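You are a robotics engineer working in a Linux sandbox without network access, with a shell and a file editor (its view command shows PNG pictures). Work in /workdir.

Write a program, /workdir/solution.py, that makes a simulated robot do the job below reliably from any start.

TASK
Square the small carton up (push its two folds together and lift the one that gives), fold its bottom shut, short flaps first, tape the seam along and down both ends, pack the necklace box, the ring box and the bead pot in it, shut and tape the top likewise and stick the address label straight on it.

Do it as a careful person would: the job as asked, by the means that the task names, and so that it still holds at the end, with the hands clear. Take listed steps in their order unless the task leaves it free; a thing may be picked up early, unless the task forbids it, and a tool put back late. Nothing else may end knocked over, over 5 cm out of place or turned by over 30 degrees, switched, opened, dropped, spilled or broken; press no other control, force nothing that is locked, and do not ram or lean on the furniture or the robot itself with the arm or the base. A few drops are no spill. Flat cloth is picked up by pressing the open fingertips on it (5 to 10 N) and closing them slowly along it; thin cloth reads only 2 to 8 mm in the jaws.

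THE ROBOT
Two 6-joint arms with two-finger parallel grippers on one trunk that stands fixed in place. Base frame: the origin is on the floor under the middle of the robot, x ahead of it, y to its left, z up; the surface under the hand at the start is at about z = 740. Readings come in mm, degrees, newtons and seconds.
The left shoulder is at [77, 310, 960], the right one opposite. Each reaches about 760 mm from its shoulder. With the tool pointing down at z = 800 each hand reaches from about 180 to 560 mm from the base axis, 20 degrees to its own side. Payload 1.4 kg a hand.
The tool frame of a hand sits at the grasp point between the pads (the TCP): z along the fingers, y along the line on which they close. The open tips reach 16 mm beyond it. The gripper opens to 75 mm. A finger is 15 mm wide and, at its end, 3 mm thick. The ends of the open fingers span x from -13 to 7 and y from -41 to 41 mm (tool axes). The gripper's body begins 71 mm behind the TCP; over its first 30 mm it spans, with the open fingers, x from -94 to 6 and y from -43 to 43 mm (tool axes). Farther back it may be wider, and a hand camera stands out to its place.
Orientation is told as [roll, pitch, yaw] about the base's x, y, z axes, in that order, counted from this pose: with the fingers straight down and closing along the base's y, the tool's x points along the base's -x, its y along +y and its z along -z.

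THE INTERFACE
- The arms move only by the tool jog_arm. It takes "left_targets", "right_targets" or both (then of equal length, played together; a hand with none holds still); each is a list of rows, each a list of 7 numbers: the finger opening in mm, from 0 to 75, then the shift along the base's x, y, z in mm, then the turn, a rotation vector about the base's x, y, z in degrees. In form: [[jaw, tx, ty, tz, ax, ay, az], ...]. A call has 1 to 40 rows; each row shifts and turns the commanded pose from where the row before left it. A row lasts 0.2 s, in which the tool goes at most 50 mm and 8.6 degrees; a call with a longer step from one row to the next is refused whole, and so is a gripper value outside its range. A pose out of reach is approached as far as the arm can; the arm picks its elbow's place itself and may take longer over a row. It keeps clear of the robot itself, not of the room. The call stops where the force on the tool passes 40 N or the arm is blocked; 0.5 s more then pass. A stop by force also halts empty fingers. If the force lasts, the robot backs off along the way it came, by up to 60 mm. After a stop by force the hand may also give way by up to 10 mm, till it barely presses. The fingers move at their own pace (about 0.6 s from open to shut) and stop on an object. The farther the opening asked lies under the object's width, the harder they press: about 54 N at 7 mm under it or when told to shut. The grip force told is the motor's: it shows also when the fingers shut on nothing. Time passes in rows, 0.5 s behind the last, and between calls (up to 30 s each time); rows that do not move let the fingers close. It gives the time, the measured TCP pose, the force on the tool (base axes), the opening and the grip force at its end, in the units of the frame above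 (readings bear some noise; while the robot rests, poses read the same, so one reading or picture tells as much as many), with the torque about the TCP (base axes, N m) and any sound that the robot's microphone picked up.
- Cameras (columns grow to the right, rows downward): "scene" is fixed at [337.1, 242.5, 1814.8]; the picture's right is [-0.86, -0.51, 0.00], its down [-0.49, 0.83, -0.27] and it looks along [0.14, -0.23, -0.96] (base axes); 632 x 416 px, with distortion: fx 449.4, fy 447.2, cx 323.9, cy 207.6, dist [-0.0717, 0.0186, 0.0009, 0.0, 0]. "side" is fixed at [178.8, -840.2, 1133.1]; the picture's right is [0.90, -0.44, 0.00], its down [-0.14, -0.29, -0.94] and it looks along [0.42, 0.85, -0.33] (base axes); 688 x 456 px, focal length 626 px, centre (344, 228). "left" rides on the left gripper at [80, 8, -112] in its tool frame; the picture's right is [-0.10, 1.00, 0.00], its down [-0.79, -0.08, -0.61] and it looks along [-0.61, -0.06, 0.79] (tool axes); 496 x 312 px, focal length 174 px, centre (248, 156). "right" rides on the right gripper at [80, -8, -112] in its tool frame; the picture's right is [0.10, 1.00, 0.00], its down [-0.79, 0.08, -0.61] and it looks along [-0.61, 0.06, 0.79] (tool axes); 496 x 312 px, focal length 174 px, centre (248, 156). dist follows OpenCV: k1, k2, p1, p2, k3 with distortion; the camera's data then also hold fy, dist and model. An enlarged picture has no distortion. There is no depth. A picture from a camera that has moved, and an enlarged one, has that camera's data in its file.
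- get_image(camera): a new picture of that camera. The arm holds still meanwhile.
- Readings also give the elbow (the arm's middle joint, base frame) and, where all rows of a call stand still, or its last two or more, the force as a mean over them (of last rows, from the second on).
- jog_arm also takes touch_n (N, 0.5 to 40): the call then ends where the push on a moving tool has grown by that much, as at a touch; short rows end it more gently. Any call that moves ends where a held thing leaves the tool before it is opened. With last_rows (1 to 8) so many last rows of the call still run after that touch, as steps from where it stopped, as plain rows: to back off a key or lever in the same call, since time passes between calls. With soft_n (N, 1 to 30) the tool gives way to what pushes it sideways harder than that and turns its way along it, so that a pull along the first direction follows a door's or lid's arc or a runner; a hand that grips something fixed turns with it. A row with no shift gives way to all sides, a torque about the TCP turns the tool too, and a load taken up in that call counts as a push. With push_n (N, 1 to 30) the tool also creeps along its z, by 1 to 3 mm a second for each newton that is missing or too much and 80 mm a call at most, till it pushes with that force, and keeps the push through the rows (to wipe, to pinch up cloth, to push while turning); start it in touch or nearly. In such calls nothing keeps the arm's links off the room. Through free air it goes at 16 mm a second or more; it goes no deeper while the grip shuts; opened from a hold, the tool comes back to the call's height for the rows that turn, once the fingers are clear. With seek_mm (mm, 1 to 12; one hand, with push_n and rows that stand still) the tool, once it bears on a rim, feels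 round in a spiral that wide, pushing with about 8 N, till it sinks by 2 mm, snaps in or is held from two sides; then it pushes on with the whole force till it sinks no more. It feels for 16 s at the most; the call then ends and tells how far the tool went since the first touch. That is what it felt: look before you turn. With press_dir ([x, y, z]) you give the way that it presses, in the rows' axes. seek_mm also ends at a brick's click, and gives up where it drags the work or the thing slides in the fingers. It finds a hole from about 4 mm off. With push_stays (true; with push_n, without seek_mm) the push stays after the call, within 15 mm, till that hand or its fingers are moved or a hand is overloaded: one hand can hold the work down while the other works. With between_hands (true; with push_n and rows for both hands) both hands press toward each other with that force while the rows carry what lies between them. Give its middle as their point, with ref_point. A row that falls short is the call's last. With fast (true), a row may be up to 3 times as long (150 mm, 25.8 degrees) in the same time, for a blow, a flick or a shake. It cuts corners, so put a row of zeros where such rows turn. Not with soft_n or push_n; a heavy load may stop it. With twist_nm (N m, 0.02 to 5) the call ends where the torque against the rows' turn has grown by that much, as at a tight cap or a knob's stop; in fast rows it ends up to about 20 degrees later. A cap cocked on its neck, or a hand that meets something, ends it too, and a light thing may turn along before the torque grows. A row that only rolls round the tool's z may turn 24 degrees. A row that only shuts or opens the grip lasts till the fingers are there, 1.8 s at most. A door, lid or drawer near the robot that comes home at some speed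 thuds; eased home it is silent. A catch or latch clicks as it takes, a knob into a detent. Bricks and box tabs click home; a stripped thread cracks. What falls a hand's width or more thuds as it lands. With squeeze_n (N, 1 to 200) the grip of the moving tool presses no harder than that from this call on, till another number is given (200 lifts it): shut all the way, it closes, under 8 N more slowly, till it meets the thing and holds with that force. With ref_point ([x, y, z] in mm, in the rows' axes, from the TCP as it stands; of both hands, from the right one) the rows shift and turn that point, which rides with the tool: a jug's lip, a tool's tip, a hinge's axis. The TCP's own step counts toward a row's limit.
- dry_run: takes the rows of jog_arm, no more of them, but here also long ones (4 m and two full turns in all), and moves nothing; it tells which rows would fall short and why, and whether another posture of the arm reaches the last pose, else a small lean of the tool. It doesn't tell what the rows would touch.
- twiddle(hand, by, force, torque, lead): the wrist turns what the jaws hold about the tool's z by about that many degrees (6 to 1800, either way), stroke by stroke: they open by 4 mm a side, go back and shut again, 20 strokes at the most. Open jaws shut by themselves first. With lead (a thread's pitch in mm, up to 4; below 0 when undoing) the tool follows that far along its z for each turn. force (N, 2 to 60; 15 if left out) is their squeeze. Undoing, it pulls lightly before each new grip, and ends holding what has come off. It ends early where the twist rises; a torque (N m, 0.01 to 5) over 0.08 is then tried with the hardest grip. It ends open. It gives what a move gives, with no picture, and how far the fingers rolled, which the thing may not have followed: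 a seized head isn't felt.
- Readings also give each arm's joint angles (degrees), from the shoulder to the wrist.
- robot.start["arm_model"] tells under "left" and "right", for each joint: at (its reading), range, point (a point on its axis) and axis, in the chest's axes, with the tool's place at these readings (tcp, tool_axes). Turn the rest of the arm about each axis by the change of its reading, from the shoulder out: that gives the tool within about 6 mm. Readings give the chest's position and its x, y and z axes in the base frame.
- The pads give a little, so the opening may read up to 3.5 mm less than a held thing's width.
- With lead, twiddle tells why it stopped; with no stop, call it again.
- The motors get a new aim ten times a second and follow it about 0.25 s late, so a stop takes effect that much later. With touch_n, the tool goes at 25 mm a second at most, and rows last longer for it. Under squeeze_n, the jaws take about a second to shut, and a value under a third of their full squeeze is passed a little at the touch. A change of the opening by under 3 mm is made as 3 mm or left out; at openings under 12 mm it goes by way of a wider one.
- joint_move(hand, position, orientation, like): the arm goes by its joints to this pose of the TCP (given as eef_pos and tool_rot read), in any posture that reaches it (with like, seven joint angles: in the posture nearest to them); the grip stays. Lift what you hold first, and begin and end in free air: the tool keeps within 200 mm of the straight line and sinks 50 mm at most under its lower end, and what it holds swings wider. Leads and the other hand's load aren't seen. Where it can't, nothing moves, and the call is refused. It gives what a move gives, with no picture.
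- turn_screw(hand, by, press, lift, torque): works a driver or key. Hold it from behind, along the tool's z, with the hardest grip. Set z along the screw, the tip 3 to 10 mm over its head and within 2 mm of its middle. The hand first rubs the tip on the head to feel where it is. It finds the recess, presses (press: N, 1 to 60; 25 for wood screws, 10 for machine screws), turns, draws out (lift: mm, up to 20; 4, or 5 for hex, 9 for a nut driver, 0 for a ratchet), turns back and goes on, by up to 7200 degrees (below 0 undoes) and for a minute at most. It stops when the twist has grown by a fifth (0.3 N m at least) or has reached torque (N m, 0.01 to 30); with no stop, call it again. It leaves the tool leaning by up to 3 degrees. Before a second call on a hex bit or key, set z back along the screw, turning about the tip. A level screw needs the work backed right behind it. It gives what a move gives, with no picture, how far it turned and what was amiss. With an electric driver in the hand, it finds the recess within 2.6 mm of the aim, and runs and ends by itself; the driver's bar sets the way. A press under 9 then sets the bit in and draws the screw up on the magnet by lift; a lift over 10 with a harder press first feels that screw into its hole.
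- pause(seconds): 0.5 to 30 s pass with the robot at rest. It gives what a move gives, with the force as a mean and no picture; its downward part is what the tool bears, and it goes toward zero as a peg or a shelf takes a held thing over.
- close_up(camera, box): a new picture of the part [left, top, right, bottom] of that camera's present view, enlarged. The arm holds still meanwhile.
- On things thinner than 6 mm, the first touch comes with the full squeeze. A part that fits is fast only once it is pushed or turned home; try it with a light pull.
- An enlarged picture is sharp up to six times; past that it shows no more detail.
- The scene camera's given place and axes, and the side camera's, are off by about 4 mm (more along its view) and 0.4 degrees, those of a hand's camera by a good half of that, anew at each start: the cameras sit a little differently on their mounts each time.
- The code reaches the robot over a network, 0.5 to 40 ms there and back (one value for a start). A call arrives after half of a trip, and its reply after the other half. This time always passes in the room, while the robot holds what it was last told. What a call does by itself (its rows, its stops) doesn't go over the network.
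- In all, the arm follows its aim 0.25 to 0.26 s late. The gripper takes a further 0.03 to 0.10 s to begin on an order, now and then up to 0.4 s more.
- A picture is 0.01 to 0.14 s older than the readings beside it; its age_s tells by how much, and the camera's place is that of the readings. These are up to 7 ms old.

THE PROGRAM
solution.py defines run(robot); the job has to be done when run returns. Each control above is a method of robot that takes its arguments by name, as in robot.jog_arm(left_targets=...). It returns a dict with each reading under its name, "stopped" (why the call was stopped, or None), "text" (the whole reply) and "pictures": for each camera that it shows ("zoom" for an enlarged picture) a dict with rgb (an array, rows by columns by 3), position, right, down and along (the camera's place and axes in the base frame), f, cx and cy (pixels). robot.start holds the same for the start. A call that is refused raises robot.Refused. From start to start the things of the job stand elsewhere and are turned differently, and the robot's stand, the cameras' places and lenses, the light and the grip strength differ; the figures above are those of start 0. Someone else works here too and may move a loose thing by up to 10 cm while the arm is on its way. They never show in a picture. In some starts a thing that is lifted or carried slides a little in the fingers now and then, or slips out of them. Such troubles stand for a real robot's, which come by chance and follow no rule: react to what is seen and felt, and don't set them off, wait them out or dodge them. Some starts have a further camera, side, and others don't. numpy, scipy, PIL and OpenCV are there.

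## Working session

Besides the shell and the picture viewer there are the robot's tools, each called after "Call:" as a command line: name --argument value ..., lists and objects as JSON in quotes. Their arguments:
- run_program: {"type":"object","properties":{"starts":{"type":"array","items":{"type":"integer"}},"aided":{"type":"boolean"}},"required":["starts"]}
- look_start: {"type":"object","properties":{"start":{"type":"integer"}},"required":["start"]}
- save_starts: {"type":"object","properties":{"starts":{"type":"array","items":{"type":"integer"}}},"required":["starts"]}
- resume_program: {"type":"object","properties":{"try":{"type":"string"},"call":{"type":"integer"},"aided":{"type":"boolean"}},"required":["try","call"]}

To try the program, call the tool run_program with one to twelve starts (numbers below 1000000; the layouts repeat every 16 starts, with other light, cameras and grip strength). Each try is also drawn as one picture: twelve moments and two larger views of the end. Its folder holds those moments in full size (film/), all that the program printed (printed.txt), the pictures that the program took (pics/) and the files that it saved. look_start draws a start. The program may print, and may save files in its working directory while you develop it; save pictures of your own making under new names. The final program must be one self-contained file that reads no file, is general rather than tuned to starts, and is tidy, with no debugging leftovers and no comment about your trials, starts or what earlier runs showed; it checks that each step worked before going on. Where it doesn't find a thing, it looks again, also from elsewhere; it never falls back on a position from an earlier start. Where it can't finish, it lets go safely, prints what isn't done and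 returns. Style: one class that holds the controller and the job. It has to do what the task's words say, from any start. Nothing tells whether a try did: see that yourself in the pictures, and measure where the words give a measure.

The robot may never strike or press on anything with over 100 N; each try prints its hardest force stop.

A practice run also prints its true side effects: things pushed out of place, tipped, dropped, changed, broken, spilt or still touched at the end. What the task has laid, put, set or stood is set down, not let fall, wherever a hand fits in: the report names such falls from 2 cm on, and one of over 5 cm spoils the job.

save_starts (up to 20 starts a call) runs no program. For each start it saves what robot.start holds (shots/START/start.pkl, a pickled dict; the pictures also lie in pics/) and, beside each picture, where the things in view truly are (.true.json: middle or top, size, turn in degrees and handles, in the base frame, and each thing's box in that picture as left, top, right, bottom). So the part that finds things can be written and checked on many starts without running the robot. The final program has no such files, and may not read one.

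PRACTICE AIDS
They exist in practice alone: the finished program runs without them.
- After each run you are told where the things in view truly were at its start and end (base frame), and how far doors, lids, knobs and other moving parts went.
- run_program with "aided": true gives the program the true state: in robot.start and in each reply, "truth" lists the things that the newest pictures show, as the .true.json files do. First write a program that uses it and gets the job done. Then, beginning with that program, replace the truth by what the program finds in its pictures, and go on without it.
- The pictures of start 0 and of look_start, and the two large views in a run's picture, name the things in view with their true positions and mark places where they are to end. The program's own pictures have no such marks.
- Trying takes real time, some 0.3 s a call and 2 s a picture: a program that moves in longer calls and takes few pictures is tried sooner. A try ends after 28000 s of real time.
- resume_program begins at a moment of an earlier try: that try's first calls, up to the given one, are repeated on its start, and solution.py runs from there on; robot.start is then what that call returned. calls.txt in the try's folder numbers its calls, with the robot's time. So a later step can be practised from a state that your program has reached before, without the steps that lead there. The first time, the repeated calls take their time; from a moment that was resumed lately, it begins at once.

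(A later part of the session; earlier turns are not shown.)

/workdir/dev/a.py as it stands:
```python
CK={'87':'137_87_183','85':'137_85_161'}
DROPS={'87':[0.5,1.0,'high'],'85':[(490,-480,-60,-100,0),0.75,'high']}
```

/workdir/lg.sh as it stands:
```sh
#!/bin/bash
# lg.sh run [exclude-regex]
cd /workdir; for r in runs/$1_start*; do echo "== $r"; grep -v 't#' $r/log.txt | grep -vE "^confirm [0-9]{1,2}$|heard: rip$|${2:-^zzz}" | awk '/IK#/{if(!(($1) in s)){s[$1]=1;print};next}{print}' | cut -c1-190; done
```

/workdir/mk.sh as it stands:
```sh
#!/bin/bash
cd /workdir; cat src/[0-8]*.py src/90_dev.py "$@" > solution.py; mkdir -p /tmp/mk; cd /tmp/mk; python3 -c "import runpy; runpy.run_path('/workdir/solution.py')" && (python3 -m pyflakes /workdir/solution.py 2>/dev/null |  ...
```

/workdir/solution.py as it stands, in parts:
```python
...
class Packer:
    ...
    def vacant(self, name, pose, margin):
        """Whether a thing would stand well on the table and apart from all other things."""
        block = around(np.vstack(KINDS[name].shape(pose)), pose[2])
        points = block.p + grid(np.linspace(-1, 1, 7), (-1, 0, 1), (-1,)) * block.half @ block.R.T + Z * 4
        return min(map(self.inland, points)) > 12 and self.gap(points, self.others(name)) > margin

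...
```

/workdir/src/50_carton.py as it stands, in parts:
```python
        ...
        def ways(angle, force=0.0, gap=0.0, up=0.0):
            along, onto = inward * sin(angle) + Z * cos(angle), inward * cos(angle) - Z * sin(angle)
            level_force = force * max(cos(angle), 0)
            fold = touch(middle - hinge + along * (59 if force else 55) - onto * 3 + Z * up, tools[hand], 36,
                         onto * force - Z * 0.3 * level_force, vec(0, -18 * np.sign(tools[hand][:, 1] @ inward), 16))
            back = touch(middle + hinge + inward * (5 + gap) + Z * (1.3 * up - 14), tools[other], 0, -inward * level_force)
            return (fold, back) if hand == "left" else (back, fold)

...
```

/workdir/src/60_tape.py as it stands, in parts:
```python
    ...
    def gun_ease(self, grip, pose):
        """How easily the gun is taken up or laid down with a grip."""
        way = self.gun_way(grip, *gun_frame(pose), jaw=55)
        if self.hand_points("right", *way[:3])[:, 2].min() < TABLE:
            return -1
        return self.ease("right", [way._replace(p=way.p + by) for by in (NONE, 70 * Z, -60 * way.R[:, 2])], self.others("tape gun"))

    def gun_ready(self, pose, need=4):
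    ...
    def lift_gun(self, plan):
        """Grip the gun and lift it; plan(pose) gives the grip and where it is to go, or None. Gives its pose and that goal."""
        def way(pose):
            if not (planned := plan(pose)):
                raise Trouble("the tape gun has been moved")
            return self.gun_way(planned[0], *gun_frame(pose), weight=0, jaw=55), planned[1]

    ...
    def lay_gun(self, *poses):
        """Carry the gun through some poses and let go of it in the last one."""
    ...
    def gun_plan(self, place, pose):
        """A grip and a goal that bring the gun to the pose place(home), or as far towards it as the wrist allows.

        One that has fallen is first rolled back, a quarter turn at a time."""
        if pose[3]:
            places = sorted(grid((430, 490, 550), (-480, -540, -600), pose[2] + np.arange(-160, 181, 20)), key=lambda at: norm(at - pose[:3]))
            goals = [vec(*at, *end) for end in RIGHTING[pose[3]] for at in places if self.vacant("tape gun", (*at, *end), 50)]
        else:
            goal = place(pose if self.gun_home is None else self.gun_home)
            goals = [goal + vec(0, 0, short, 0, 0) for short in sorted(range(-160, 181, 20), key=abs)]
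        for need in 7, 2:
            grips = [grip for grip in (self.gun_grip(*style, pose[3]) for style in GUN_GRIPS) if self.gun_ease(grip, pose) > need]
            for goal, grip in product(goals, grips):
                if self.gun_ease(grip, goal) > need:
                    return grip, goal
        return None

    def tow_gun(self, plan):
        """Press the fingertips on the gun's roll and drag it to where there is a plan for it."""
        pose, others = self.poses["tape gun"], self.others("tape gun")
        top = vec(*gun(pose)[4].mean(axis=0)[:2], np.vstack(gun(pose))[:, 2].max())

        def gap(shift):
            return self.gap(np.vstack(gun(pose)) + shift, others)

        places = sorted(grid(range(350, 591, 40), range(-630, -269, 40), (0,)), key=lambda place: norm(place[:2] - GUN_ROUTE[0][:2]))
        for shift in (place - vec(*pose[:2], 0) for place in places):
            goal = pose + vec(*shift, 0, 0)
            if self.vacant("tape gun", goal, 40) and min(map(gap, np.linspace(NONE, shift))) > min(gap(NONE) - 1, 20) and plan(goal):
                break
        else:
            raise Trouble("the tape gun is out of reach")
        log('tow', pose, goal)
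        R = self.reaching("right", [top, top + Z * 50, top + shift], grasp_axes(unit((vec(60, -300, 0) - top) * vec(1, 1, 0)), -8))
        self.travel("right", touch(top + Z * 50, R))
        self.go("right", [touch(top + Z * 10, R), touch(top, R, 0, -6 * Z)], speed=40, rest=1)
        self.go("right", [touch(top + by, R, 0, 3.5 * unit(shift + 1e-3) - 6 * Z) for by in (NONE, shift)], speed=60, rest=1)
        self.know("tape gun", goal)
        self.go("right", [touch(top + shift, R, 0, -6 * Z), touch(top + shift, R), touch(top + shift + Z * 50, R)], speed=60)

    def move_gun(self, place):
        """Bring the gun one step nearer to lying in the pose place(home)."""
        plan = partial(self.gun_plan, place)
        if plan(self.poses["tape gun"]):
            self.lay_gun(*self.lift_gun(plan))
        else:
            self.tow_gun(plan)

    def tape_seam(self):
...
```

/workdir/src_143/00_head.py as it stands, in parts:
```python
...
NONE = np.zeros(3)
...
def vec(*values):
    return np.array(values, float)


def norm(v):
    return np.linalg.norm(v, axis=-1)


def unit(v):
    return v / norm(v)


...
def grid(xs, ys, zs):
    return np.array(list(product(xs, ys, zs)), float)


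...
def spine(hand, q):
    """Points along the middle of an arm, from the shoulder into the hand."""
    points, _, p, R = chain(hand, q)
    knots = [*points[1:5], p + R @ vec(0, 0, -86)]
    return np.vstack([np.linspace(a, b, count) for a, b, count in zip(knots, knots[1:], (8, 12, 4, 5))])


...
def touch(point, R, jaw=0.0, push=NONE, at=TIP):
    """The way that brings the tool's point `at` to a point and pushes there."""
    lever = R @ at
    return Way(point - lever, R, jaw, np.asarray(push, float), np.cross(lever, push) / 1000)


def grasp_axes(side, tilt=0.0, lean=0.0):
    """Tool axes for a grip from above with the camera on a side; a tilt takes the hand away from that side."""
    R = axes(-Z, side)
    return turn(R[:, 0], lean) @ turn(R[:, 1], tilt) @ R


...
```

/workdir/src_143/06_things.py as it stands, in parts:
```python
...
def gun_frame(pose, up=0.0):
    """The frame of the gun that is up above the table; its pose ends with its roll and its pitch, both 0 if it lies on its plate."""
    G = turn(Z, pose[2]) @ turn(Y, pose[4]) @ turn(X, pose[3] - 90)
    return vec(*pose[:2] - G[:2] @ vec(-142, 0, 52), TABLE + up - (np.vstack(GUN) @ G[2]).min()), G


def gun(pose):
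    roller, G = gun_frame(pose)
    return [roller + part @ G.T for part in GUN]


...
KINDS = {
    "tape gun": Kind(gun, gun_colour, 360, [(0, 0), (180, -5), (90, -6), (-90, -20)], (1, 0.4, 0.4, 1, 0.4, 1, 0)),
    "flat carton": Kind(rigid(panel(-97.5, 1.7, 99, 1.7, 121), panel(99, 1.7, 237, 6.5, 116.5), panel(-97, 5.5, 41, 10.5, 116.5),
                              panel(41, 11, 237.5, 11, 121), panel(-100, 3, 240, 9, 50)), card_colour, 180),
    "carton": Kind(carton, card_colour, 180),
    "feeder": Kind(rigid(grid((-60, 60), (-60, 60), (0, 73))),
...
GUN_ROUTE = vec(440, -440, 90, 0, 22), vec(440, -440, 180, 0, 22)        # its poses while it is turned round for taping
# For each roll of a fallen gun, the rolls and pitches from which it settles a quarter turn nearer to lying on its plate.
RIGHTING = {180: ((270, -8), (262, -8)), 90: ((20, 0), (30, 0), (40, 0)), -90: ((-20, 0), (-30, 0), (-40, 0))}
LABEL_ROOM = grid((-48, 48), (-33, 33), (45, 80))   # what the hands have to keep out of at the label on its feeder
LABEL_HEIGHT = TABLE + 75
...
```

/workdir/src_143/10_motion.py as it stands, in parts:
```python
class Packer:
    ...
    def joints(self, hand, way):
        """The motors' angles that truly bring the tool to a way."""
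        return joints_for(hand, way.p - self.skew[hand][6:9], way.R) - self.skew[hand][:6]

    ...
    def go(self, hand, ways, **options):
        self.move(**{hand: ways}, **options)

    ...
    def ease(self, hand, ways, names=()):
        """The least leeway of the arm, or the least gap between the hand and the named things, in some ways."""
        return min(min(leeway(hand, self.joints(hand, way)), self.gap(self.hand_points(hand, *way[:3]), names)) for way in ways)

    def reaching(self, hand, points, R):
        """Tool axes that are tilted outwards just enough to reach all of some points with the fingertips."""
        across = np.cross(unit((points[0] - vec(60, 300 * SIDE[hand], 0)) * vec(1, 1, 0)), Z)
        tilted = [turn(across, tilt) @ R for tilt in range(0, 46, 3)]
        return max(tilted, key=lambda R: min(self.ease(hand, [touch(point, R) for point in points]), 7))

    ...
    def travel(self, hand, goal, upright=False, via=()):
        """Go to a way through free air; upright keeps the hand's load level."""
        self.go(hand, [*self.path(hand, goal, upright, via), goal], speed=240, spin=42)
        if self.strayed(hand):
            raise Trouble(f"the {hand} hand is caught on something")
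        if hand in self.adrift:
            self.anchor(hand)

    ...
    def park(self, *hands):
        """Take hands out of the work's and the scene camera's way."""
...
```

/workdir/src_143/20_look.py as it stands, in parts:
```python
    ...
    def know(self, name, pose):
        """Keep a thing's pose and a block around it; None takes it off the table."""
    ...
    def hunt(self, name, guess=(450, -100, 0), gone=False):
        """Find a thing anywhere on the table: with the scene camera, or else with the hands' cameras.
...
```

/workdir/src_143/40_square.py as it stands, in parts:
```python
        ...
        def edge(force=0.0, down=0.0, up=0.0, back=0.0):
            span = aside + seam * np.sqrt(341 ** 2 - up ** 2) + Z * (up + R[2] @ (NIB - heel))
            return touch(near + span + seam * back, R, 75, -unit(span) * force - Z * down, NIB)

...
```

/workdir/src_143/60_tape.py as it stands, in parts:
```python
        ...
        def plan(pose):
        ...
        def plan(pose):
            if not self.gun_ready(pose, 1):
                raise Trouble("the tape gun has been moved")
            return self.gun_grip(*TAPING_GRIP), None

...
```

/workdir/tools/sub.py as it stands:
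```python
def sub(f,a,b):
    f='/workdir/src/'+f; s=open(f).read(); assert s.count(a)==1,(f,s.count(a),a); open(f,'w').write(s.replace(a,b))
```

```bash
cd /workdir && cat src/55_pack.py src/70_label.py src/05_sight.py; cat dev/g8.py; cat tools/fake.py
```

```text
    def pack(self, name):
        """Set one of the goods on the carton's floor with the right hand; the left one brings it within reach."""
        stow = GOODS[name]

        def grip(pose):
            return self.grips("right", name, pose, stow.depth, (stow.tilt,), (stow.offset,))[0]

        def plan(pose):
            room, way = grip(pose)
            if room < 1:
                raise Trouble(f"the {name} is out of reach")
            return way, way.p + way.R @ TIP - vec(*pose[:2], TABLE)

        def spots(pose):
            return [goal for goal in self.shared_spots(name, pose)[:90] if grip(goal)[0] > 8]

        if grip(self.poses[name])[0] < 4:
            if len(spots(self.poses[name])) < 8:
                self.clear_away(HANDOVER, but=name)
            self.shift(name, spots)
        self.park("left")
        height = self.pick("right", name, plan)[2]
        self.go("right", self.shifted("right", Z * 12), speed=60)
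        middle, seam, across = self.frame()
        along = stow.along - stow.side * stow.offset

        def way(up, aside, lean, jaw=0.0):
            point = middle + seam * along + across * aside + Z * (8 + height + up)
            return touch(point, grasp_axes(stow.side * seam, stow.tilt, stow.side * lean), jaw)

        path = ((192, 8, 16), (140, 8, 10), (90, 0.3 * stow.across, 2), (38, 0.4 * stow.across, 0),
                *((up, stow.across, stow.lean) for up in (33, 8)))
        self.travel("right", way(*path[0]), upright=True)
        self.confirm()
        self.go("right", way(*path[1]), speed=70)
        for _ in range(3):
            self.go("right", [way(*step) for step in path[2:]], speed=70, rest=1)
            self.go("right", way(0, *path[-1][1:])._replace(force=-Z), speed=30, rest=1)
            miss = self.tip("right") - self.way["right"].p - self.way["right"].R @ TIP; log('down', along, miss @ np.column_stack([seam, across, Z]))
            if miss[2] < 9:
                break
            self.go("right", [way(*step) for step in path[:1:-1]], speed=70)
            along -= 6 * np.sign(miss @ seam)           # the hand sits on a flap's edge, and its fingers swing to that side
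        else:
            raise Trouble(f"the {name} doesn't get down to the carton's floor")
        jaw = self.width("right") + 10
        self.let_go("right", jaw)
        self.go("right", [way(*step, jaw) for step in path[::-1]], speed=90)
        if not self.packed_in(name):
            raise Trouble(f"the {name} isn't seen in the carton")

    def packed_in(self, name):
        """Look into the carton for one of the goods, and note it if it is there."""
        x, y, yaw = self.poses["carton"][:3]
        kind, stow = KINDS[name], GOODS[name]
        view = self.look_at("right", vec(x, y, TABLE + 40), 300, heights=(82, 88))
        floor, mouth = placed([grid((-100, 100), (-70, 70), (z,)) for z in (8, 175)], x, y, yaw)

        def shape(pose, name=name):
            return [part + Z * 8 for part in KINDS[name].shape(pose)]

        others = [grown(part, 3) for other, pose in self.packed.items() for part in shape(pose, other)]
        known = view.free & (silhouette(view, [mouth]) > 0) & (silhouette(view, others) == 0)
        sight = view, kind.colour(view) * (1 - card_colour(view)), known
        place = placed([vec(stow.along, stow.across, 0)], x, y, yaw)[0][:2]
        guesses = [search(sight, shape, (*place, yaw, tilt), yaw + np.arange(-45, 46 + tilt, 15), [floor]) for tilt in (0, 90)]
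        pose, _, misfit = min((fit([sight], shape, guess, (12, 12, 6)) for guess in guesses), key=lambda found: found[2])
        log('inside', name, (pose[:3] - (x, y, yaw)) @ turn(Z, yaw), pose[3], misfit)
        if misfit < 0.5:
            self.packed[name] = pose
        return misfit < 0.5

    def recover(self, name):
        """Find a thing that has slipped out of the hand: in the open carton, or else on the table."""
        if not (name in GOODS and self.seams and self.poses["carton"][-1] and self.packed_in(name)):
            self.park("right")
            self.hunt(name)


    # ---------------------------------------------------------------- the label
    # It is pinched by its overhanging end; a pinch is how far the hand swings off its length, and the camera's side.

    @staticmethod
    def label_way(point, yaw, pinch, pitch, jaw=0.0):
        """The way that holds the label at a point, heading for yaw and sloping down along its length."""
        swing, side = pinch
        return touch(point, turn(level(yaw + 90), pitch) @ axes(level(yaw + swing), side * level(yaw + swing + 90)), jaw)

    def find_label(self):
        """Measure the label on its feeder; it heads away from its overhanging end."""
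        feeder = self.poses["feeder"]
        point = vec(*feeder[:2], LABEL_HEIGHT)
        for look in (partial(self.overview, point, 330), partial(self.look_at, "left", point, 230)):
            pose, misfit = self.locate("label", [look()], feeder, 130, but=("feeder",))
            if misfit < 0.2:
                self.know("label", pose)
                return vec(*pose[:2], LABEL_HEIGHT), nearest(pose[2], heading(feeder - pose), 180)
        raise Trouble("the label isn't seen on its feeder")

    def label_plan(self, middle, yaw):
        """The ways that pinch the label, its pinch and how much room these and the sticking on leave."""
        def ways(pinch, pitch):
            forward = level(yaw + pinch[0])
            R = turn(np.cross(Z, forward), pitch) @ self.label_way(NONE, yaw, pinch, 0).R
            point = middle - level(yaw) * 31 - level(yaw + 90) * 10 * sin(pinch[0])
            return [touch(point + offset, R, jaw) for offset, jaw in
                    ((Z * 25 - forward * 45, 36), (-forward * 34, 36), (NONE, 36), (Z * 15 - level(yaw) * 8, 0), (Z * 70 - level(yaw) * 20, 0))]

        def room(pinch, pitch):
            lying = [self.label_way(self.label_spot(-33) + Z * up, self.poses["carton"][2], pinch, 25) for up in (5, 60)]
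            return min(self.ease("left", ways(pinch, pitch), self.others("feeder", "label")), self.ease("left", lying, FIXED),
                       self.gap(self.hand_points("left", *ways(pinch, pitch)[2][:3]), ["feeder"]) + 5)

        options = product(product(range(-70, -9, 10), (1, -1)), (20, 30, 40))
        pinch, pitch = max(options, key=lambda option: min(room(*option), 8) - 0.03 * abs(option[0][0]) - 0.06 * option[1])
        return ways(pinch, pitch), pinch, room(pinch, pitch)

    def label_spot(self, along):
        """A point on the middle line of the label's place, which is on the far long flap."""
        _, seam, across = self.frame()
        return self.rim() + seam * along + across * 35

    def take_label(self):
        """Pinch the label and peel it off its feeder."""
        ways, self.pinch, room = self.label_plan(*self.find_label())
        if room < 7.5 and not self.stands_at(self.rolling):
            self.slide(self.rolling)
            self.review()
            ways, self.pinch, room = self.label_plan(*self.find_label())
        if room < 2:
            raise Trouble("the label can't be reached")
        self.travel("left", ways[0])
        self.know("label", None)
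        miss = self.settle("left", ways[1])
        ways = [way._replace(p=way.p + miss) for way in ways[2:]]
        self.go("left", ways[0], speed=50, rest=1)
        self.go("left", ways[0]._replace(jaw=0), rest=4)
        flat = self.label_way(NONE, 0, self.pinch, 0)
        self.held["left"] = (grid((-15, 30, 78), (-32, 32), (-10, 0)) - flat.p) @ flat.R
        self.go("left", ways[1:], speed=35, rest=1)

    def stick_label(self):
        """Lay the label on the carton, along its seam, and press it on with the right hand."""
        if not len(self.held["left"]):
            self.take_label()
        yaw, across = self.poses["carton"][2], self.frame()[2]
        miss, askew = NONE, 0.0

        def hanging(pose):          # the label from the fingertips on
            return [vec(*pose[:2], self.tip("left")[2]) + grid((0, 76), (-30, 30), (0,)) @ turn(Y, 32).T @ turn(Z, pose[2]).T]

        def lay(along, up, jaw=0.0):
            return self.label_way(self.label_spot(along) - miss + Z * up, yaw - askew, self.pinch, 25, jaw)

        def press(along, aside, up=0.0, force=0.0):
            return touch(self.label_spot(along) + across * aside + Z * up, grasp_axes(-across, -22), 30, -Z * force)

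        def dab(*spots):
            for spot in spots:
                self.go("right", [self.shifted("right", Z * 12), press(*spot, 12), press(*spot, 3)], speed=80)
                self.go("right", press(*spot, 0, 7), speed=40, rest=3)

        self.travel("left", lay(-20, 75))
        view = self.overview(self.label_spot(0) + Z * 50, 380)
        pose, _, misfit = fit([self.sight(view, "label", ("feeder", "carton"))], hanging, (*self.tip("left")[:2], yaw), (8, 8, 5))
        if misfit > 0.3:
            self.let_go("left", 30)
            raise Trouble("the label isn't in the hand")
        self.confirm(view)
        miss, askew = (vec(*pose[:2], 0) - self.tip("left")) * vec(1, 1, 0), pose[2] - yaw; self.trace_label('fit', miss, askew, misfit)
        miss = miss - self.settle("left", lay(-20, 55))
        self.go("left", [lay(-20, 40), lay(-27, 25), lay(-33, 6)], speed=30, rest=1)
        self.travel("right", press(24, 0, 50))
        dab((24, 0))
        self.go("left", lay(-33, 12, 12), speed=30, rest=2)
        self.held["left"] = np.zeros((0, 3))
        self.go("left", [lay(-58, 14, 12), lay(-90, 40, 12)], speed=25); self.trace_label('away')
        self.park("left")
        dab(*product((8, 24), (-15, 15)), *product((-8, -24), (15, -15)))
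        self.go("right", self.shifted("right", Z * 60))
        self.park("right")
        self.measure()
        self.labelled = self.label_stuck()
        if not self.labelled:
            raise Trouble("the label isn't seen to lie straight on the carton")

    def label_stuck(self):
        middle, yaw = self.label_spot(0), self.poses["carton"][2]
        sight = self.sight(self.overview(middle, 330), "label", ("feeder", "carton"))
        pose, _, misfit = fit([sight], lambda pose: [part + Z * (middle[2] - LABEL_HEIGHT) for part in KINDS["label"].shape(pose)],
                              (*middle[:2], yaw), (12, 12, 6)); log('label', pose - (*middle[:2], yaw), misfit); self.trace_label('end')
        return misfit < 0.2 and abs(pose[2] - yaw) < 6
# -------------------------------------------------------------------- pictures

def project(view, points):
    local = (points - view.p) @ view.R
    return local[..., :2] / np.maximum(local[..., 2:], 5) * view.f + view.centre


def on_level(view, pixel, z=TABLE):
    """The point at a height that a pixel shows."""
    ray = view.R @ vec(*(pixel - view.centre) / view.f, 1)
    return view.p + ray * (z - view.p[2]) / ray[2]


def nudged(view, change):
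    """The same picture, as taken by a camera that is shifted and turned."""
    return view._replace(p=view.p + change[:3], R=turn(change[3:]) @ view.R)


def sample(view, image, points):
    """The values of an image at a sheet of points in the room."""
    where = (project(view, points) - 0.5).astype(np.float32)
    return cv2.remap(image.astype(np.float32), where[..., 0], where[..., 1], cv2.INTER_LINEAR)


def silhouette(view, parts, window=None, fine=1, shades=None):
    """The share of each pixel that convex parts cover; the window is (left, top, columns, rows, pixel size).

    Parts with shades are layers that hide each other, and the first of them is flat."""
    left, top, columns, rows, size = window or (0, 0, *view.light.shape[::-1], 1)
    canvas = np.zeros((rows * fine, columns * fine), np.uint8)
    layers = list(zip(parts, shades or [1] * len(parts)))
    if shades and np.linalg.det(parts[0][:3] - view.p) < 0:
        layers.reverse()
    for part, shade in layers:
        points = np.clip((project(view, part) - (left, top)) * fine / size - 0.5, -8000, 8000)
        cv2.fillConvexPoly(canvas, cv2.convexHull(np.round(points * 16).astype(np.int32)), 255 * shade, cv2.LINE_8, 4)
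    return cv2.resize(canvas, (columns, rows), interpolation=cv2.INTER_AREA).astype(np.float32) / 255


def search(sight, shape, guess, yaws, region, shades=None):
    """The pose, within a region of the table, at which a shape covers a mask best."""
    view, mask, known = sight
    rows, columns = np.array(mask.shape) // 2
    evidence = cv2.resize((mask * known + 0.3 * ~known).astype(np.float32), (columns, rows), interpolation=cv2.INTER_AREA)
    allowed = silhouette(view, region, (0, 0, columns, rows, 2)) > 0
    anchor = project(view, vec(*guess[:2], TABLE))
    best = (-np.inf, guess)
    for yaw in yaws:
        parts = shape([*guess[:2], yaw, *guess[3:]])
        radius = min(int(np.abs(project(view, np.vstack(parts)) - anchor).max() / 2) + 5, columns)
        cover = silhouette(view, parts, (*(anchor - 2 * radius - 1), 2 * radius + 1, 2 * radius + 1, 2), 1, shades)
        rim = cv2.dilate(cover, np.ones((7, 7))) - cover
        score = cv2.filter2D(evidence, -1, cover / (cover.sum() + 1) - 0.5 * rim / (rim.sum() + 1), borderType=cv2.BORDER_CONSTANT)
        _, top, _, pixel = cv2.minMaxLoc(np.where(allowed, score, -1))
        if top > best[0]:
            best = (top, [*on_level(view, 2 * vec(*pixel) + 1)[:2], yaw, *guess[3:]])
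    return vec(*best[1])


def fit(sights, shape, guess, spread, blurs=(7, 4, 2, 1, 1), moved=lambda view, x: view, shades=None):
    """Fit the silhouette of shape(x) to masks; a sight is a view, a mask and where that mask can be trusted.

    Those numbers of x that have no spread are kept. Gives x, its information matrix, and the share of the silhouette that is wrong
    or could not be seen."""
    guess, spread = np.array(guess, float), np.maximum(np.pad(spread, (0, len(guess) - len(spread))), 1e-6)
    crops = []
    for view, mask, known in sights:
        points = project(view, np.vstack(shape(guess)))
        extent = np.ptp(points, axis=0).max()
        low = np.maximum(points.min(axis=0) - 0.25 * extent - 6, 0).astype(int)
        high = np.minimum(points.max(axis=0) + 0.25 * extent + 6, mask.shape[::-1]).astype(int)
        size = max(1, round((high - low).max() / 220))
        columns, rows = (high - low) // size
        if min(columns, rows) > 8:
            cut = np.s_[low[1]:low[1] + rows * size, low[0]:low[0] + columns * size]
            crops.append((view, (*low, columns, rows, size), *(
                cv2.resize(image[cut].astype(np.float32), (columns, rows), interpolation=cv2.INTER_AREA)
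                for image in (mask * known, known))))
    if not crops:
        return guess, np.diag(spread ** -2), 1.0

    def misfit(x, blur):
        parts = shape(x)
        return np.concatenate([
            cv2.GaussianBlur(silhouette(moved(view, x), parts, window, 4, shades) * known - mask, (0, 0), blur)
            [::blur, ::blur].ravel() for view, window, mask, known in crops]) * blur ** 1.5

    x, free = guess.copy(), spread > 1e-5
    for blur in blurs:
        for _ in range(3):
            miss, steps = misfit(x, blur), spread * 0.02 * (blur + 1)
            slopes = np.column_stack([misfit(x + step, blur) - misfit(x - step, blur) if step.max() > 1e-5 else 0 * miss
                                      for step in np.diag(steps)]) / (2 * steps)
            information = slopes.T @ slopes + np.diag(spread ** -2)
            x -= free * np.linalg.solve(information, slopes.T @ miss + (x - guess) / spread ** 2)
    wrong = seen = whole = 0.0
    for view, window, mask, known in crops:
        cover = silhouette(moved(view, x), shape(x), window, 4, shades)
        close = cv2.blur(cover, (max(window[2:4]) // 10,) * 2) + cover > 0.01
        wrong += np.abs(cover * known - mask)[close].sum()
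        seen, whole = seen + (cover * known).sum(), whole + cover.sum()
    return x, information, wrong / seen if seen > 0.3 * whole > 0 else 1.0


exec(open('/workdir/tools/fake.py').read())
import sys
log=lambda *a:None
rng=np.random.default_rng(int(sys.argv[1]))
for k in range(14):
    c=Fake(14); c.know('flat carton',None); c.know('carton',(*TAPING,0,0,90,90,90,90,90)); c.gun_home=vec(500,-560,5,0,0); c.surveyed=True
    while True:
        g=vec(rng.uniform(380,680),rng.uniform(-620,-150),rng.uniform(-180,180),*KINDS['tape gun'].rests[k%4])
        c.know('tape gun',None)
        if c.vacant('tape gun',g,3) and np.vstack(gun(g))[:,0].max()<740: break
    c.know('tape gun',g); c.park(*SIDE); t=time.time(); out=[]
    try:
        for _ in range(7):
            what,act=c.next_step()
            if 'gun' not in what: break
            act(); c.park(*SIDE); out.append(c.poses['tape gun'].round().astype(int).tolist())
    except Trouble as e: out.append(str(e))
    print(g.round(),out,round(time.time()-t),round(c.least))
exec(open('/workdir/tools/env.py').read())
import traceback, pickle, json, time
log=lambda *a:print(*a) if 'via' in str(a[0]) else None
class FakeRobot:
    class Refused(Exception): pass
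    def __init__(s,n):
        s.start=pickle.load(open(f'/workdir/shots/{n}/start.pkl','rb')); s.r={k:v for k,v in s.start.items() if k!='pictures'}; s.n=0; s.rows=0
    def jog_arm(s,left_targets=None,right_targets=None,**kw):
        s.n+=1
        for h,rows in (('left',left_targets),('right',right_targets)):
            if rows is None: continue
            assert 1<=len(rows)<=40
            p=np.array(s.r[h+'_eef_pos'],float); R=Rotation.from_euler('xyz',s.r[h+'_tool_rot'],degrees=True).as_matrix()
            for r in rows:
                assert norm(vec(*r[1:4]))<=50 and norm(vec(*r[4:]))<=8.6 and 0<=r[0]<=75,r
                p=p+r[1:4]; R=turn(r[4:])@R
            s.r[h+'_eef_pos']=p; s.r[h+'_tool_rot']=Rotation.from_matrix(R).as_euler('xyz',degrees=True); s.r[h+'_width']=max(rows[-1][0],getattr(s,'thick',0))
        s.rows+=len(left_targets or right_targets)
        return dict(s.r,text='',stopped=None)
class Fake(Packer):
    def __init__(s,n):
        super().__init__(FakeRobot(n)); d=json.load(open(f'/workdir/shots/{n}/pics/000_scene.true.json')); s.T={t['name']:t for t in (d if isinstance(d,list) else d['things'])}
        for cam in ('side','left','right'):
            try: d=json.load(open(f'/workdir/shots/{n}/pics/000_{cam}.true.json'))
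            except Exception: continue
            for t in (d if isinstance(d,list) else d['things']): s.T.setdefault(t['name'],t)
        s.top=np.array([[250,-800],[1000,-800],[1000,560],[250,560]],np.float32)
        P=lambda k:(*s.T[k]['centre'][:2],s.T[k]['yaw'])
        for k,name in (('red tape gun','tape gun'),('small carton','flat carton'),*[(g,g) for g in GOODS]):
            if k in s.T: s.know(name,(*P(k),*KINDS[name].rests[0]))
            elif name=='tape gun': s.know(name,(520,-520,5,0,0))
            elif name=='flat carton': s.know(name,{8:(475,-180,-90),11:(419,-271,-63)}.get(n%16,(450,-150,-90)))
            else: pass
        x,y,yaw=P('address label'); s.label=(x,y,yaw); s.know('feeder',(*(vec(x,y,0)-38*level(yaw-90))[:2],yaw)); s.gun_home=s.poses.get('tape gun'); s.least=99
    def trace(s,*a): pass
    def anchor(s,h): s.adrift.discard(h)
    def reading(s,h): return s.command(h,s.way[h]._replace(force=NONE,torque=NONE)) if h in s.way else super().reading(h)
    trace_label=note_tape=confirm=follow_gun=trace
    def survey(s):
        s.find_label(); s.surveyed=True; sweep=grid(np.linspace(-106,106,9),np.linspace(-75,150,8),(50,)); s.rolling=max(ROLLING,key=lambda place:min(s.gap(placed([sweep],*place)[0],FIXED),45))
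    def measure(s):
        if 'flat carton' in s.poses: s.know('flat carton',None)
    def packed_in(s,name): s.packed[name]=NONE; return True
    def find_label(s): s.know("label",(*s.label[:2],s.label[2]+90)); return vec(*s.label[:2],815),s.label[2]+90
    def label_stuck(s): return True
    def sight(s,*a): pass
    def next_step(s):
        r=super().next_step()
        if r: s.robot.thick=22 if 'tape' in r[0] and 'slide' not in r[0] else 0 if 'pack' in r[0] or 'square' in r[0] else 2; s.steps=getattr(s,'steps',[])+[r[0]]
        return r
    def look(s,c): return View(*[0]*8)
    def overview(s,*a): return View(*[0]*8)
    def locate(s,name,views,guess,*a,**k): return vec(*guess),0.05
    def measure_flat(s): pass
    def tip(s,h,at=TIP):
        p=super().tip(h,at)
        if at is NIB:
            l=s.tip('left'); return l+unit(p-l)*(337 if p[2]<800 else 320)
        return p
    def pick(s,hand,name,plan):
        s.robot.thick=21 if name=='tape gun' else size_of(name,s.poses[name])[1]-1; r=super().pick(hand,name,plan); s.robot.thick=22*(name=='tape gun'); return r
    def move(s,left=None,right=None,**kw):
        for h,ws in (('left',left),('right',right)):
            for w in ([] if ws is None else [ws] if isinstance(ws,Way) else ws):
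                q=s.joints(h,w); sl=leeway(h,q); s.least=min(s.least,sl)
                fn=[f.name for f in traceback.extract_stack()]
                if 'travel' in fn: continue
                name=[n for n in fn if n not in ('move','go','settle','dab','run','let_go')][-1]+('T' if s.seams else '')+h[0]
                d=s.__dict__.setdefault('stat',{}).setdefault(name,[99,99,'',0,0,0]); c1,c0=s.command(h,w),s.command(h,w._replace(force=NONE,torque=NONE)); d[4]=max(d[4],round(norm(turn_vector(c1[1]@c0[1].T)))); d[5]=np.maximum(d[5],np.abs(joints_for(h,*c1)-joints_for(h,*c0)).round()); d[3]=max(d[3],round(norm(s.command(h,w)[0]-s.command(h,w._replace(force=NONE,torque=NONE))[0])))
                d[0]=min(d[0],round(sl))
                pts=s.hand_points(h,*w[:3]); skip={'lift_gun':['tape gun'],'lay_gun':['tape gun'],'take_label':['label','feeder']}.get(name[:-1].rstrip('T'),[])
                for t in s.things:
                    if t in FIXED and t not in skip or t in GOODS and name[:4] not in ('pick','set_'):
                        g=s.gap(pts,[t])
                        if g<d[1]: d[1]=round(g); d[2]=t
        return super().move(left,right,**kw)
class _U(pickle.Unpickler):
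    def persistent_load(self, n): return globals()[n]
def restored(name,n=2):
    c=Fake(n); d,kw=_U(open(f'/workdir/ck/{name}.pkl','rb')).load(); c.__dict__.update(d); c.robot.r=dict(c.read); return c

fit=lambda s,sh,g,sp:(vec(*g),0,0)
sample=lambda v,i,p:np.tile(vec(0,0,1,1,1,0,0),(len(p),1))
```

```bash
cd /workdir && cp -r src src_150 && cat > /tmp/ed.py <<'EOF'
exec(open('/workdir/tools/sub.py').read())
sub('06_things.py','''# For each roll of a fallen gun, the rolls and pitches from which it settles a quarter turn nearer to lying on its plate.
RIGHTING = {180: ((270, -8), (262, -8)), 90: ((20, 0), (30, 0), (40, 0)), -90: ((-20, 0), (-30, 0), (-40, 0))}
''','')
sub('60_tape.py','''        return self.ease("right", [way._replace(p=way.p + by) for by in (NONE, 70 * Z, -60 * way.R[:, 2])], self.others("tape gun"))
''','''        ways, others = [way._replace(p=way.p + by) for by in (NONE, 70 * Z, -60 * way.R[:, 2])], self.others("tape gun")
        return min(self.ease("right", ways, others), self.gap(spine("right", self.joints("right", ways[2]))[14:], others) - 55)
''')
sub('60_tape.py','''        One that has fallen is first rolled back, a quarter turn at a time."""
        if pose[3]:
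            places = sorted(grid((430, 490, 550), (-480, -540, -600), pose[2] + np.arange(-160, 181, 20)), key=lambda at: norm(at - pose[:3]))
            goals = [vec(*at, *end) for end in RIGHTING[pose[3]] for at in places if self.vacant("tape gun", (*at, *end), 50)]
''','''        One that has fallen with its plate up is first stood on its edge."""
        if pose[3]:
            places = sorted(grid((430, 490, 550), (-480, -540, -600), pose[2] + np.arange(-160, 181, 20)), key=lambda at: norm(at - pose[:3]))
            goals = [vec(*at, roll, -8) for roll in (270, 262) for at in places]
            goals = [goal for goal in goals if self.vacant("tape gun", goal, 50) and self.vacant("tape gun", self.toppled(goal, 1), 40)]
''')
sub('60_tape.py','''    def tow_gun(self, plan):
        """Press the fingertips on the gun's roll and drag it to where there is a plan for it."""
        pose, others = self.poses["tape gun"], self.others("tape gun")
        top = vec(*gun(pose)[4].mean(axis=0)[:2], np.vstack(gun(pose))[:, 2].max())
''','''    def fingertips(self, *points):
        """Tool axes with which the right hand's fingertips reach some points, having brought them over the first."""
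        R = self.reaching("right", [*points, points[0] + Z * 60], grasp_axes(unit((vec(60, -300, 0) - points[0]) * vec(1, 1, 0)), -8))
        self.travel("right", touch(points[0] + Z * 60, R))
        return R

    @staticmethod
    def toppled(pose, side):
        """Where a gun that stands on its edge comes to lie, if it falls on its plate (side 1) or the other way."""
        return vec(*pose[:2] + side * 85 * gun_frame(pose)[1][:2, 1], pose[2], *KINDS["tape gun"].rests[side < 0])

    def topple_gun(self):
        """Push the gun off its edge, on to its plate if there is room for that."""
        pose = self.poses["tape gun"]
        side = max((1, -1), key=lambda side: self.vacant("tape gun", self.toppled(pose, side), 0))
        top, push = gun(pose)[4].mean(axis=0) + Z * 38, side * gun_frame(pose)[1][:, 1]
        points = top - push * 60, top + push * 35, top + push * 35 + Z * 60
        R = self.fingertips(*points)
        self.go("right", [touch(point, R) for point in points], speed=60)
        self.know("tape gun", self.toppled(pose, side))

    def tow_gun(self, plan):
        """Press the fingertips on the gun and drag it to where there is a plan for it."""
        pose, others = self.poses["tape gun"], self.others("tape gun")
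        roller, G = gun_frame(pose)
        top = vec(*(roller + G @ vec(-130, 0, 45))[:2], np.vstack(gun(pose))[:, 2].max())
''')
sub('60_tape.py','''        R = self.reaching("right", [top, top + Z * 50, top + shift], grasp_axes(unit((vec(60, -300, 0) - top) * vec(1, 1, 0)), -8))
        self.travel("right", touch(top + Z * 50, R))
''','''        R = self.fingertips(top, top + shift)
''')
sub('60_tape.py','''        plan = partial(self.gun_plan, place)
        if plan(self.poses["tape gun"]):
            self.lay_gun(*self.lift_gun(plan))
        else:
            self.tow_gun(plan)
''','''        plan, pose = partial(self.gun_plan, place), self.poses["tape gun"]
        if abs(pose[3]) == 90:
            self.topple_gun()
        elif plan(pose):
            self.lay_gun(*self.lift_gun(plan))
        else:
            self.tow_gun(plan)
        self.park("right")
        self.hunt("tape gun", self.poses["tape gun"])
''')
EOF
cat tools/sub.py; python3 /tmp/ed.py; sed -i 's/    def measure_flat(s): pass/    def measure_flat(s): pass\n    def hunt(s,*a,**k): pass/' tools/fake.py; (timeout 500 python3 dev/g8.py 1 > /tmp/g1.txt 2>&1 & timeout 500 python3 dev/g8.py 2 > /tmp/g2.txt 2>&1; wait); cat /tmp/g1.txt /tmp/g2.txt
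```

```text
def sub(f,a,b):
    f='/workdir/src/'+f; s=open(f).read(); assert s.count(a)==1,(f,s.count(a),a); open(f,'w').write(s.replace(a,b))
[ 516. -557.  -35.    0.    0.] [[500, -560, 30, 0, 0]] 0 6
[ 441. -497.   90.  180.   -5.] [[430, -540, 170, -90, -20], [445, -456, 170, 0, 0], [500, -560, 30, 0, 0]] 2 6
[ 464. -392.  173.   90.   -6.] [[454, -476, 173, 0, 0], [500, -560, -110, 0, 0]] 1 6
[ 463. -544.  169.  -90.  -20.] [[479, -461, 169, 0, 0], [500, -560, -110, 0, 0]] 1 6
[ 535. -566.   44.    0.    0.] [[430, -430, 44, 0, 0], [500, -560, 30, 0, 0]] 1 6
[ 613. -332.  150.  180.   -5.] [[470, -430, 150, 180, -5], [490, -540, 170, -90, -20], [504, -456, 170, 0, 0], [500, -560, -110, 0, 0]] 3 6
[ 399. -319.  127.   90.   -6.] [[331, -370, 127, 0, 0], [500, -560, 30, 0, 0]] 1 6
[ 558. -498.  122.  -90.  -20.] [[630, -452, 122, 0, 0], [430, -430, 122, 0, 0], [500, -560, 30, 0, 0]] 1 6
[ 533. -380.   91.    0.    0.] [[500, -560, -110, 0, 0]] 1 6
[ 616. -530.  109.  180.   -5.] [[430, -430, 109, 180, -5], [430, -540, 169, -90, -20], [446, -457, 169, 0, 0], [500, -560, 30, 0, 0]] 2 6
[ 437. -582.  128.   90.   -6.] [[504, -529, 128, 180, -5], [430, -430, 128, 180, -5], [430, -540, 168, -90, -20], [448, -457, 168, 0, 0], [500, -560, -110, 0, 0]] 2 6
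[ 462. -617.   52.  -90.  -20.] [[530, -668, 52, 0, 0], [430, -430, 52, 0, 0], [500, -560, 30, 0, 0]] 1 6
[ 629. -591.  117.    0.    0.] [[430, -430, 117, 0, 0], [500, -560, 30, 0, 0]] 1 6
[ 429. -444.  -66.  180.   -5.] [[550, -600, -166, -90, -20], [529, -518, -166, 0, 0], [430, -430, -166, 0, 0], [500, -560, 30, 0, 0]] 3 6
[ 458. -480.  113.    0.    0.] [[500, -560, -110, 0, 0]] 1 6
[ 436. -594.  -81.  180.   -5.] [[550, -600, -161, -90, -20], [522, -520, -161, 0, 0], [500, -560, -110, 0, 0]] 2 4
[ 577. -356. -126.   90.   -6.] [[646, -406, -126, 0, 0], [430, -430, -126, 0, 0], [500, -560, 30, 0, 0]] 1 6
[ 510. -305.  -28.  -90.  -20.] [[470, -381, -28, 0, 0], [500, -560, 30, 0, 0]] 1 6
[ 497. -532.  -55.    0.    0.] [[500, -560, 30, 0, 0]] 0 6
[ 588. -570. -142.  180.   -5.] [[430, -430, -142, 180, -5], [430, -540, -182, -90, -20], [434, -455, -182, 0, 0], [500, -560, 30, 0, 0]] 2 6
[ 629. -386.   69.   90.   -6.] [[549, -356, 69, 0, 0], [500, -560, 30, 0, 0]] 1 6
[ 410. -602.   73.  -90.  -20.] [[491, -627, 73, 0, 0], [430, -430, 73, 0, 0], [500, -560, 30, 0, 0]] 1 6
[ 610. -429. -109.    0.    0.] [[430, -430, -109, 0, 0], [500, -560, 30, 0, 0]] 1 6
[ 432. -535.   37.  180.   -5.] [[430, -600, 157, -90, -20], [463, -522, 157, 0, 0], [500, -560, -110, 0, 0]] 2 6
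[ 414. -611.  120.   90.   -6.] [[487, -568, 120, 180, -5], [430, -430, 120, 180, -5], [430, -540, 180, -90, -20], [430, -455, 180, 0, 0], [500, -560, 30, 0, 0]] 2 6
[ 566. -383.  157.  -90.  -20.] [[533, -462, 157, 180, -5], [470, -430, 157, 180, -5], [490, -540, 177, -90, -20], [494, -455, 177, 0, 0], [500, -560, -110, 0, 0]] 2 6
[ 587. -359. -165.    0.    0.] [[430, -430, -165, 0, 0], [500, -560, 30, 0, 0]] 1 6
[ 537. -617. -127.  180.   -5.] [[430, -430, -127, 180, -5], [430, -540, -187, -90, -20], [440, -456, -187, 0, 0], [500, -560, 30, 0, 0]] 2 6
```

```bash
cd /workdir && ./mk.sh dev/drop.py dev/a.py
```

```text
built
```

Call:
resume_program --try "137_start87" --call 183 --aided true

```text
start 87: the program ran to its end; ended at 919 s after 187 calls; force stops 0; side effects: none; picture: runs/151_start87/film.png
truly, at the start (base frame, mm): small carton middle [447.0, -38.0, 742.0], turned 1.0 degrees; necklace box middle [479.0, 248.0, 753.0], turned 75.0 degrees; small carton inside top [447.0, -83.0, 813.0], turned 1.0 degrees; ring box middle [379.0, 146.0, 758.0], turned -175.0 degrees; bead pot middle [358.0, 219.0, 767.0], turned -178.0 degrees; address label middle [604.0, 238.0, 815.0], turned -122.0 degrees; small carton left bottom flap middle [418.0, -121.0, 748.0], turned to 0.0 degrees (shut 90.0, open 0.0); small carton left wall middle [416.0, -39.0, 748.0], turned to 2.0 degrees (shut 90.0, open 0.0); small carton front bottom flap middle [448.0, -124.0, 742.0], turned to 0.0 degrees (shut 90.0, open 0.0); small carton left top flap middle [415.0, 44.0, 748.0], turned to 0.0 degrees (shut 90.0, open 0.0); small carton front top flap middle [445.0, 48.0, 742.0], turned to 0.0 degrees (shut 90.0, open 0.0); small carton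 back bottom flap middle [588.0, -122.0, 751.0], turned to 0.0 degrees (shut 90.0, open 0.0); small carton back wall middle [586.0, -36.0, 751.0], turned to 178.0 degrees (shut 90.0, open 0.0); small carton back top flap middle [585.0, 51.0, 751.0], turned to 0.0 degrees (shut 90.0, open 0.0); small carton right top flap middle [615.0, 47.0, 744.0], turned to -0.0 degrees (shut 90.0, open 0.0); label feeder middle [636.0, 217.0, 777.0], turned -122.0 degrees
truly, at the end (base frame, mm): small carton middle [281.0, -85.0, 861.0], turned -35.0 degrees; necklace box middle [479.0, 248.0, 753.0], turned 75.0 degrees; ring box middle [379.0, 146.0, 758.0], turned -175.0 degrees; bead pot middle [358.0, 219.0, 767.0], turned -178.0 degrees; address label middle [604.0, 238.0, 815.0], turned -122.0 degrees; red tape gun middle [499.0, -562.0, 769.0], turned 27.0 degrees
truly, parts that move: small carton left bottom flap turns from 90 (shut) to 0 (open) degrees: 0 at the start, 0 to 87 on the way, 87 at the end; small carton left wall turns from 90 (shut) to 0 (open) degrees: 2 at the start, 2 to 88.8 on the way, 88.8 at the end; small carton front bottom flap turns from 90 (shut) to 0 (open) degrees: 0 at the start, 0 to 40.9 on the way, 40.9 at the end; small carton left top flap turns from 90 (shut) to 0 (open) degrees: 0 at the start, 0 to 0 on the way, 0 at the end; small carton front top flap turns from 90 (shut) to 0 (open) degrees: 0 at the start, 0 to 0.3 on the way, 0.3 at the end; small carton back bottom flap turns from 90 (shut) to 0 (open) degrees: 0 at the start, 0 to 33.5 on the way, 33.5 at the end; small carton back wall turns from 90 (shut) to 0 (open) degrees: 178 at the start, 91.2 to 178 on the way, 91.2 at the end; small carton back top flap turns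 from 90 (shut) to 0 (open) degrees: 0 at the start, 0 to 0.8 on the way, 0.8 at the end
trouble: dropped
trouble: dropped
trouble: no free path for the left arm
trouble: no free path for the left arm
trouble: no free path for the left arm
trouble: no free path for the left arm
trouble: no free path for the left arm
Not done: slide the carton to where it can tape the bottom, and all that follows it.
```

```bash
cd /workdir && ./lg.sh 151
```

```text
== runs/151_start87
==== DROP 0.5
seen tape gun [ 503.4 -555.8   30.4    0.     0. ] 0.04
seen tape gun [ 503.1 -555.5   30.3    0.     0. ] 0.04
TROUBLE #195 dropped ['drop:2191']
   m#201 0.03 [ 441 -108  -36    0   -2   85   85   38   38    0]  wall 88.8 bot 87 86 41 34 top 0 None 0 1
STEP #202 457s find the tape gun
   gun None {'centre': [698.0, -354.0, 767.0], 'yaw': -32.0, 'tilt': 176}
   m#204 0.04 [ 442 -108  -36    0   -1   85   85   38   38    0]  wall 88.8 bot 87 86 41 34 top 0 None 0 1
STEP #205 457s turn the fallen tape gun back
   gun [ 702.  -347.7  -30.9  180.    -5. ] {'centre': [698.0, -354.0, 767.0], 'yaw': -32.0, 'tilt': 176}
tow [ 702.  -347.7  -30.9  180.    -5. ] [ 470.  -430.   -30.9  180.    -5. ]
   m#212 0.03 [ 441 -108  -36    0   -2   85   85   38   38    0]  wall 88.8 bot 87 86 41 34 top 0 None 0 1
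STEP #213 478s turn the fallen tape gun back
   gun [ 478.5 -410.9   -4.6  180.    -5. ] {'centre': [476.0, -415.0, 767.0], 'yaw': -6.0, 'tilt': 176}
seen tape gun [ 479.  -416.    -4.8  180.    -5. ] 0.19
seen tape gun [ 479.7 -415.8   -5.2  180.    -5. ] 0.17
SLID [  2.1 -11.3   0.    0.    0.  -11.3] 0.05
   m#233 0.04 [ 441 -108  -35    0   -3   85   85   38   38    0]  wall 88.8 bot 87 86 41 34 top 0 0 0 1
STEP #234 511s turn the fallen tape gun back
   gun [ 526.8 -468.2  -16.3  -90.   -20. ] {'centre': [523.0, -474.0, 789.0], 'yaw': -14.0, 'tilt': 90}
   m#239 0.04 [ 442 -108  -36    0   -2   85   85   38   38    0]  wall 88.8 bot 87 86 41 34 top 0 0 0 1
STEP #240 524s turn the fallen tape gun back
   gun [ 514.6 -507.8  -27.8  -90.   -20. ] {'centre': [510.0, -514.0, 789.0], 'yaw': -26.0, 'tilt': 90}
   m#245 0.03 [ 441 -108  -35    0   -2   85   85   38   38    0]  wall 88.8 bot 87 86 41 34 top 0 0 0 1
STEP #246 536s lay the tape gun ready
   gun [ 466.  -592.1  -47.2    0.     0. ] {'centre': [460.0, -606.0, 769.0], 'yaw': -47.0, 'tilt': 0}
seen tape gun [ 465.2 -597.6  -46.7    0.     0. ] 0.05
seen tape gun [ 469.4 -602.5  -46.7    0.     0. ] 0.05
SLID [-7.8 -3.   0.   0.   0.   1.8] 0.03
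   m#265 0.04 [ 442 -108  -36    0   -1   85   85   38   38    0]  wall 88.8 bot 87 86 41 34 top 0 0 0 1
STEP #266 562s tape the bottom
   gun [ 493.  -556.8   31.7    0.     0. ] {'centre': [493.0, -570.0, 769.0], 'yaw': 31.0, 'tilt': 0}
==== DROP 1.0
seen tape gun [ 497.2 -563.7   31.9    0.     0. ] 0.04
seen tape gun [ 496.2 -564.4   31.7    0.     0. ] 0.04
seen tape gun [ 497.  -563.9   31.8    0.     0. ] 0.04
TROUBLE #281 dropped ['drop:2191']
   m#287 0.01 [326 -20 -35   0  -1  85  85  38  38   0]  wall 88.8 bot 87 86 41 34 top 0 0 0 1
STEP #288 601s find the tape gun
   gun None {'centre': [563.0, -220.0, 789.0], 'yaw': 142.0, 'tilt': 90}
   m#290 0.01 [326 -19 -35   0  -1  85  85  38  38   0]  wall 88.8 bot 87 86 41 34 top 0 0 0 1
STEP #291 601s turn the fallen tape gun back
   gun [ 567.7 -211.9  142.4  -90.   -20. ] {'centre': [563.0, -220.0, 789.0], 'yaw': 142.0, 'tilt': 90}
   m#296 0.01 [326 -19 -35   0  -1  85  85  38  38   0]  wall 88.8 bot 87 86 41 34 top 0 0 0 1
STEP #297 615s lay the tape gun ready
   gun [ 632.1 -136.8  117.7    0.     0. ] {'centre': [630.0, -140.0, 769.0], 'yaw': 118.0, 'tilt': 0}
tow [ 632.1 -136.8  117.7    0.     0. ] [ 430.  -430.   117.7    0.     0. ]
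   m#304 0.01 [326 -19 -35   0  -1  85  85  38  38   0]  wall 88.8 bot 87 86 41 34 top 0 0 0 1
STEP #305 638s lay the tape gun ready
   gun [ 436.2 -426.1  112.5    0.     0. ] {'centre': [435.0, -432.0, 769.0], 'yaw': 113.0, 'tilt': 0}
seen tape gun [ 434.3 -430.7  113.5    0.     0. ] 0.04
seen tape gun [ 435.3 -431.8  113.5    0.     0. ] 0.05
SLID [ 6.3  4.9  0.   0.   0.  -7.3] 0.03
   m#324 0.01 [326 -20 -35   0  -1  85  85  38  38   0]  wall 88.8 bot 87 86 41 34 top 0 0 0 1
STEP #325 665s slide the carton to where it can tape the bottom
   gun [ 499.4 -548.9   27.5    0.     0. ] {'centre': [499.0, -562.0, 769.0], 'yaw': 27.0, 'tilt': 0}
axle 1 3.97
TROUBLE #326 no free path for the left arm ['slide:1486', 'carry:1474', 'approach:722', 'travel:709', 'path:705']
   m#333 0.01 [326 -19 -35   0  -1  85  85  38  38   0]  wall 88.8 bot 87 86 41 34 top 0 0 0 1
STEP #334 717s slide the carton to where it can tape the bottom
   gun [ 499.4 -548.9   27.5    0.     0. ] {'centre': [499.0, -562.0, 769.0], 'yaw': 27.0, 'tilt': 0}
axle 1 3.97
TROUBLE #335 no free path for the left arm ['slide:1486', 'carry:1474', 'approach:722', 'travel:709', 'path:705']
   m#342 0.01 [326 -19 -35   0  -1  85  85  38  38   0]  wall 88.8 bot 87 86 41 34 top 0 0 0 1
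STEP #343 768s slide the carton to where it can tape the bottom
   gun [ 499.4 -548.9   27.5    0.     0. ] {'centre': [499.0, -562.0, 769.0], 'yaw': 27.0, 'tilt': 0}
axle 1 3.97
TROUBLE #344 no free path for the left arm ['slide:1486', 'carry:1474', 'approach:722', 'travel:709', 'path:705']
   m#351 0.01 [326 -19 -35   0  -1  85  85  38  38   0]  wall 88.8 bot 87 86 41 34 top 0 0 0 1
STEP #352 818s slide the carton to where it can tape the bottom
   gun [ 499.4 -548.9   27.5    0.     0. ] {'centre': [499.0, -562.0, 769.0], 'yaw': 27.0, 'tilt': 0}
axle 1 3.97
TROUBLE #353 no free path for the left arm ['slide:1486', 'carry:1474', 'approach:722', 'travel:709', 'path:705']
   m#360 0.01 [326 -19 -35   0  -1  85  85  38  38   0]  wall 88.8 bot 87 86 41 34 top 0 0 0 1
STEP #361 868s slide the carton to where it can tape the bottom
   gun [ 499.4 -548.9   27.5    0.     0. ] {'centre': [499.0, -562.0, 769.0], 'yaw': 27.0, 'tilt': 0}
axle 1 3.98
TROUBLE #362 no free path for the left arm ['slide:1486', 'carry:1474', 'approach:722', 'travel:709', 'path:705']
   m#369 0.01 [326 -19 -34   0  -1  85  85  38  38   0]  wall 88.8 bot 87 86 41 34 top 0 0 0 1
STEP #370 919s slide the carton to where it can tape the bottom
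   gun [ 499.4 -548.9   27.5    0.     0. ] {'centre': [499.0, -562.0, 769.0], 'yaw': 27.0, 'tilt': 0}
END cpu 289.48
```

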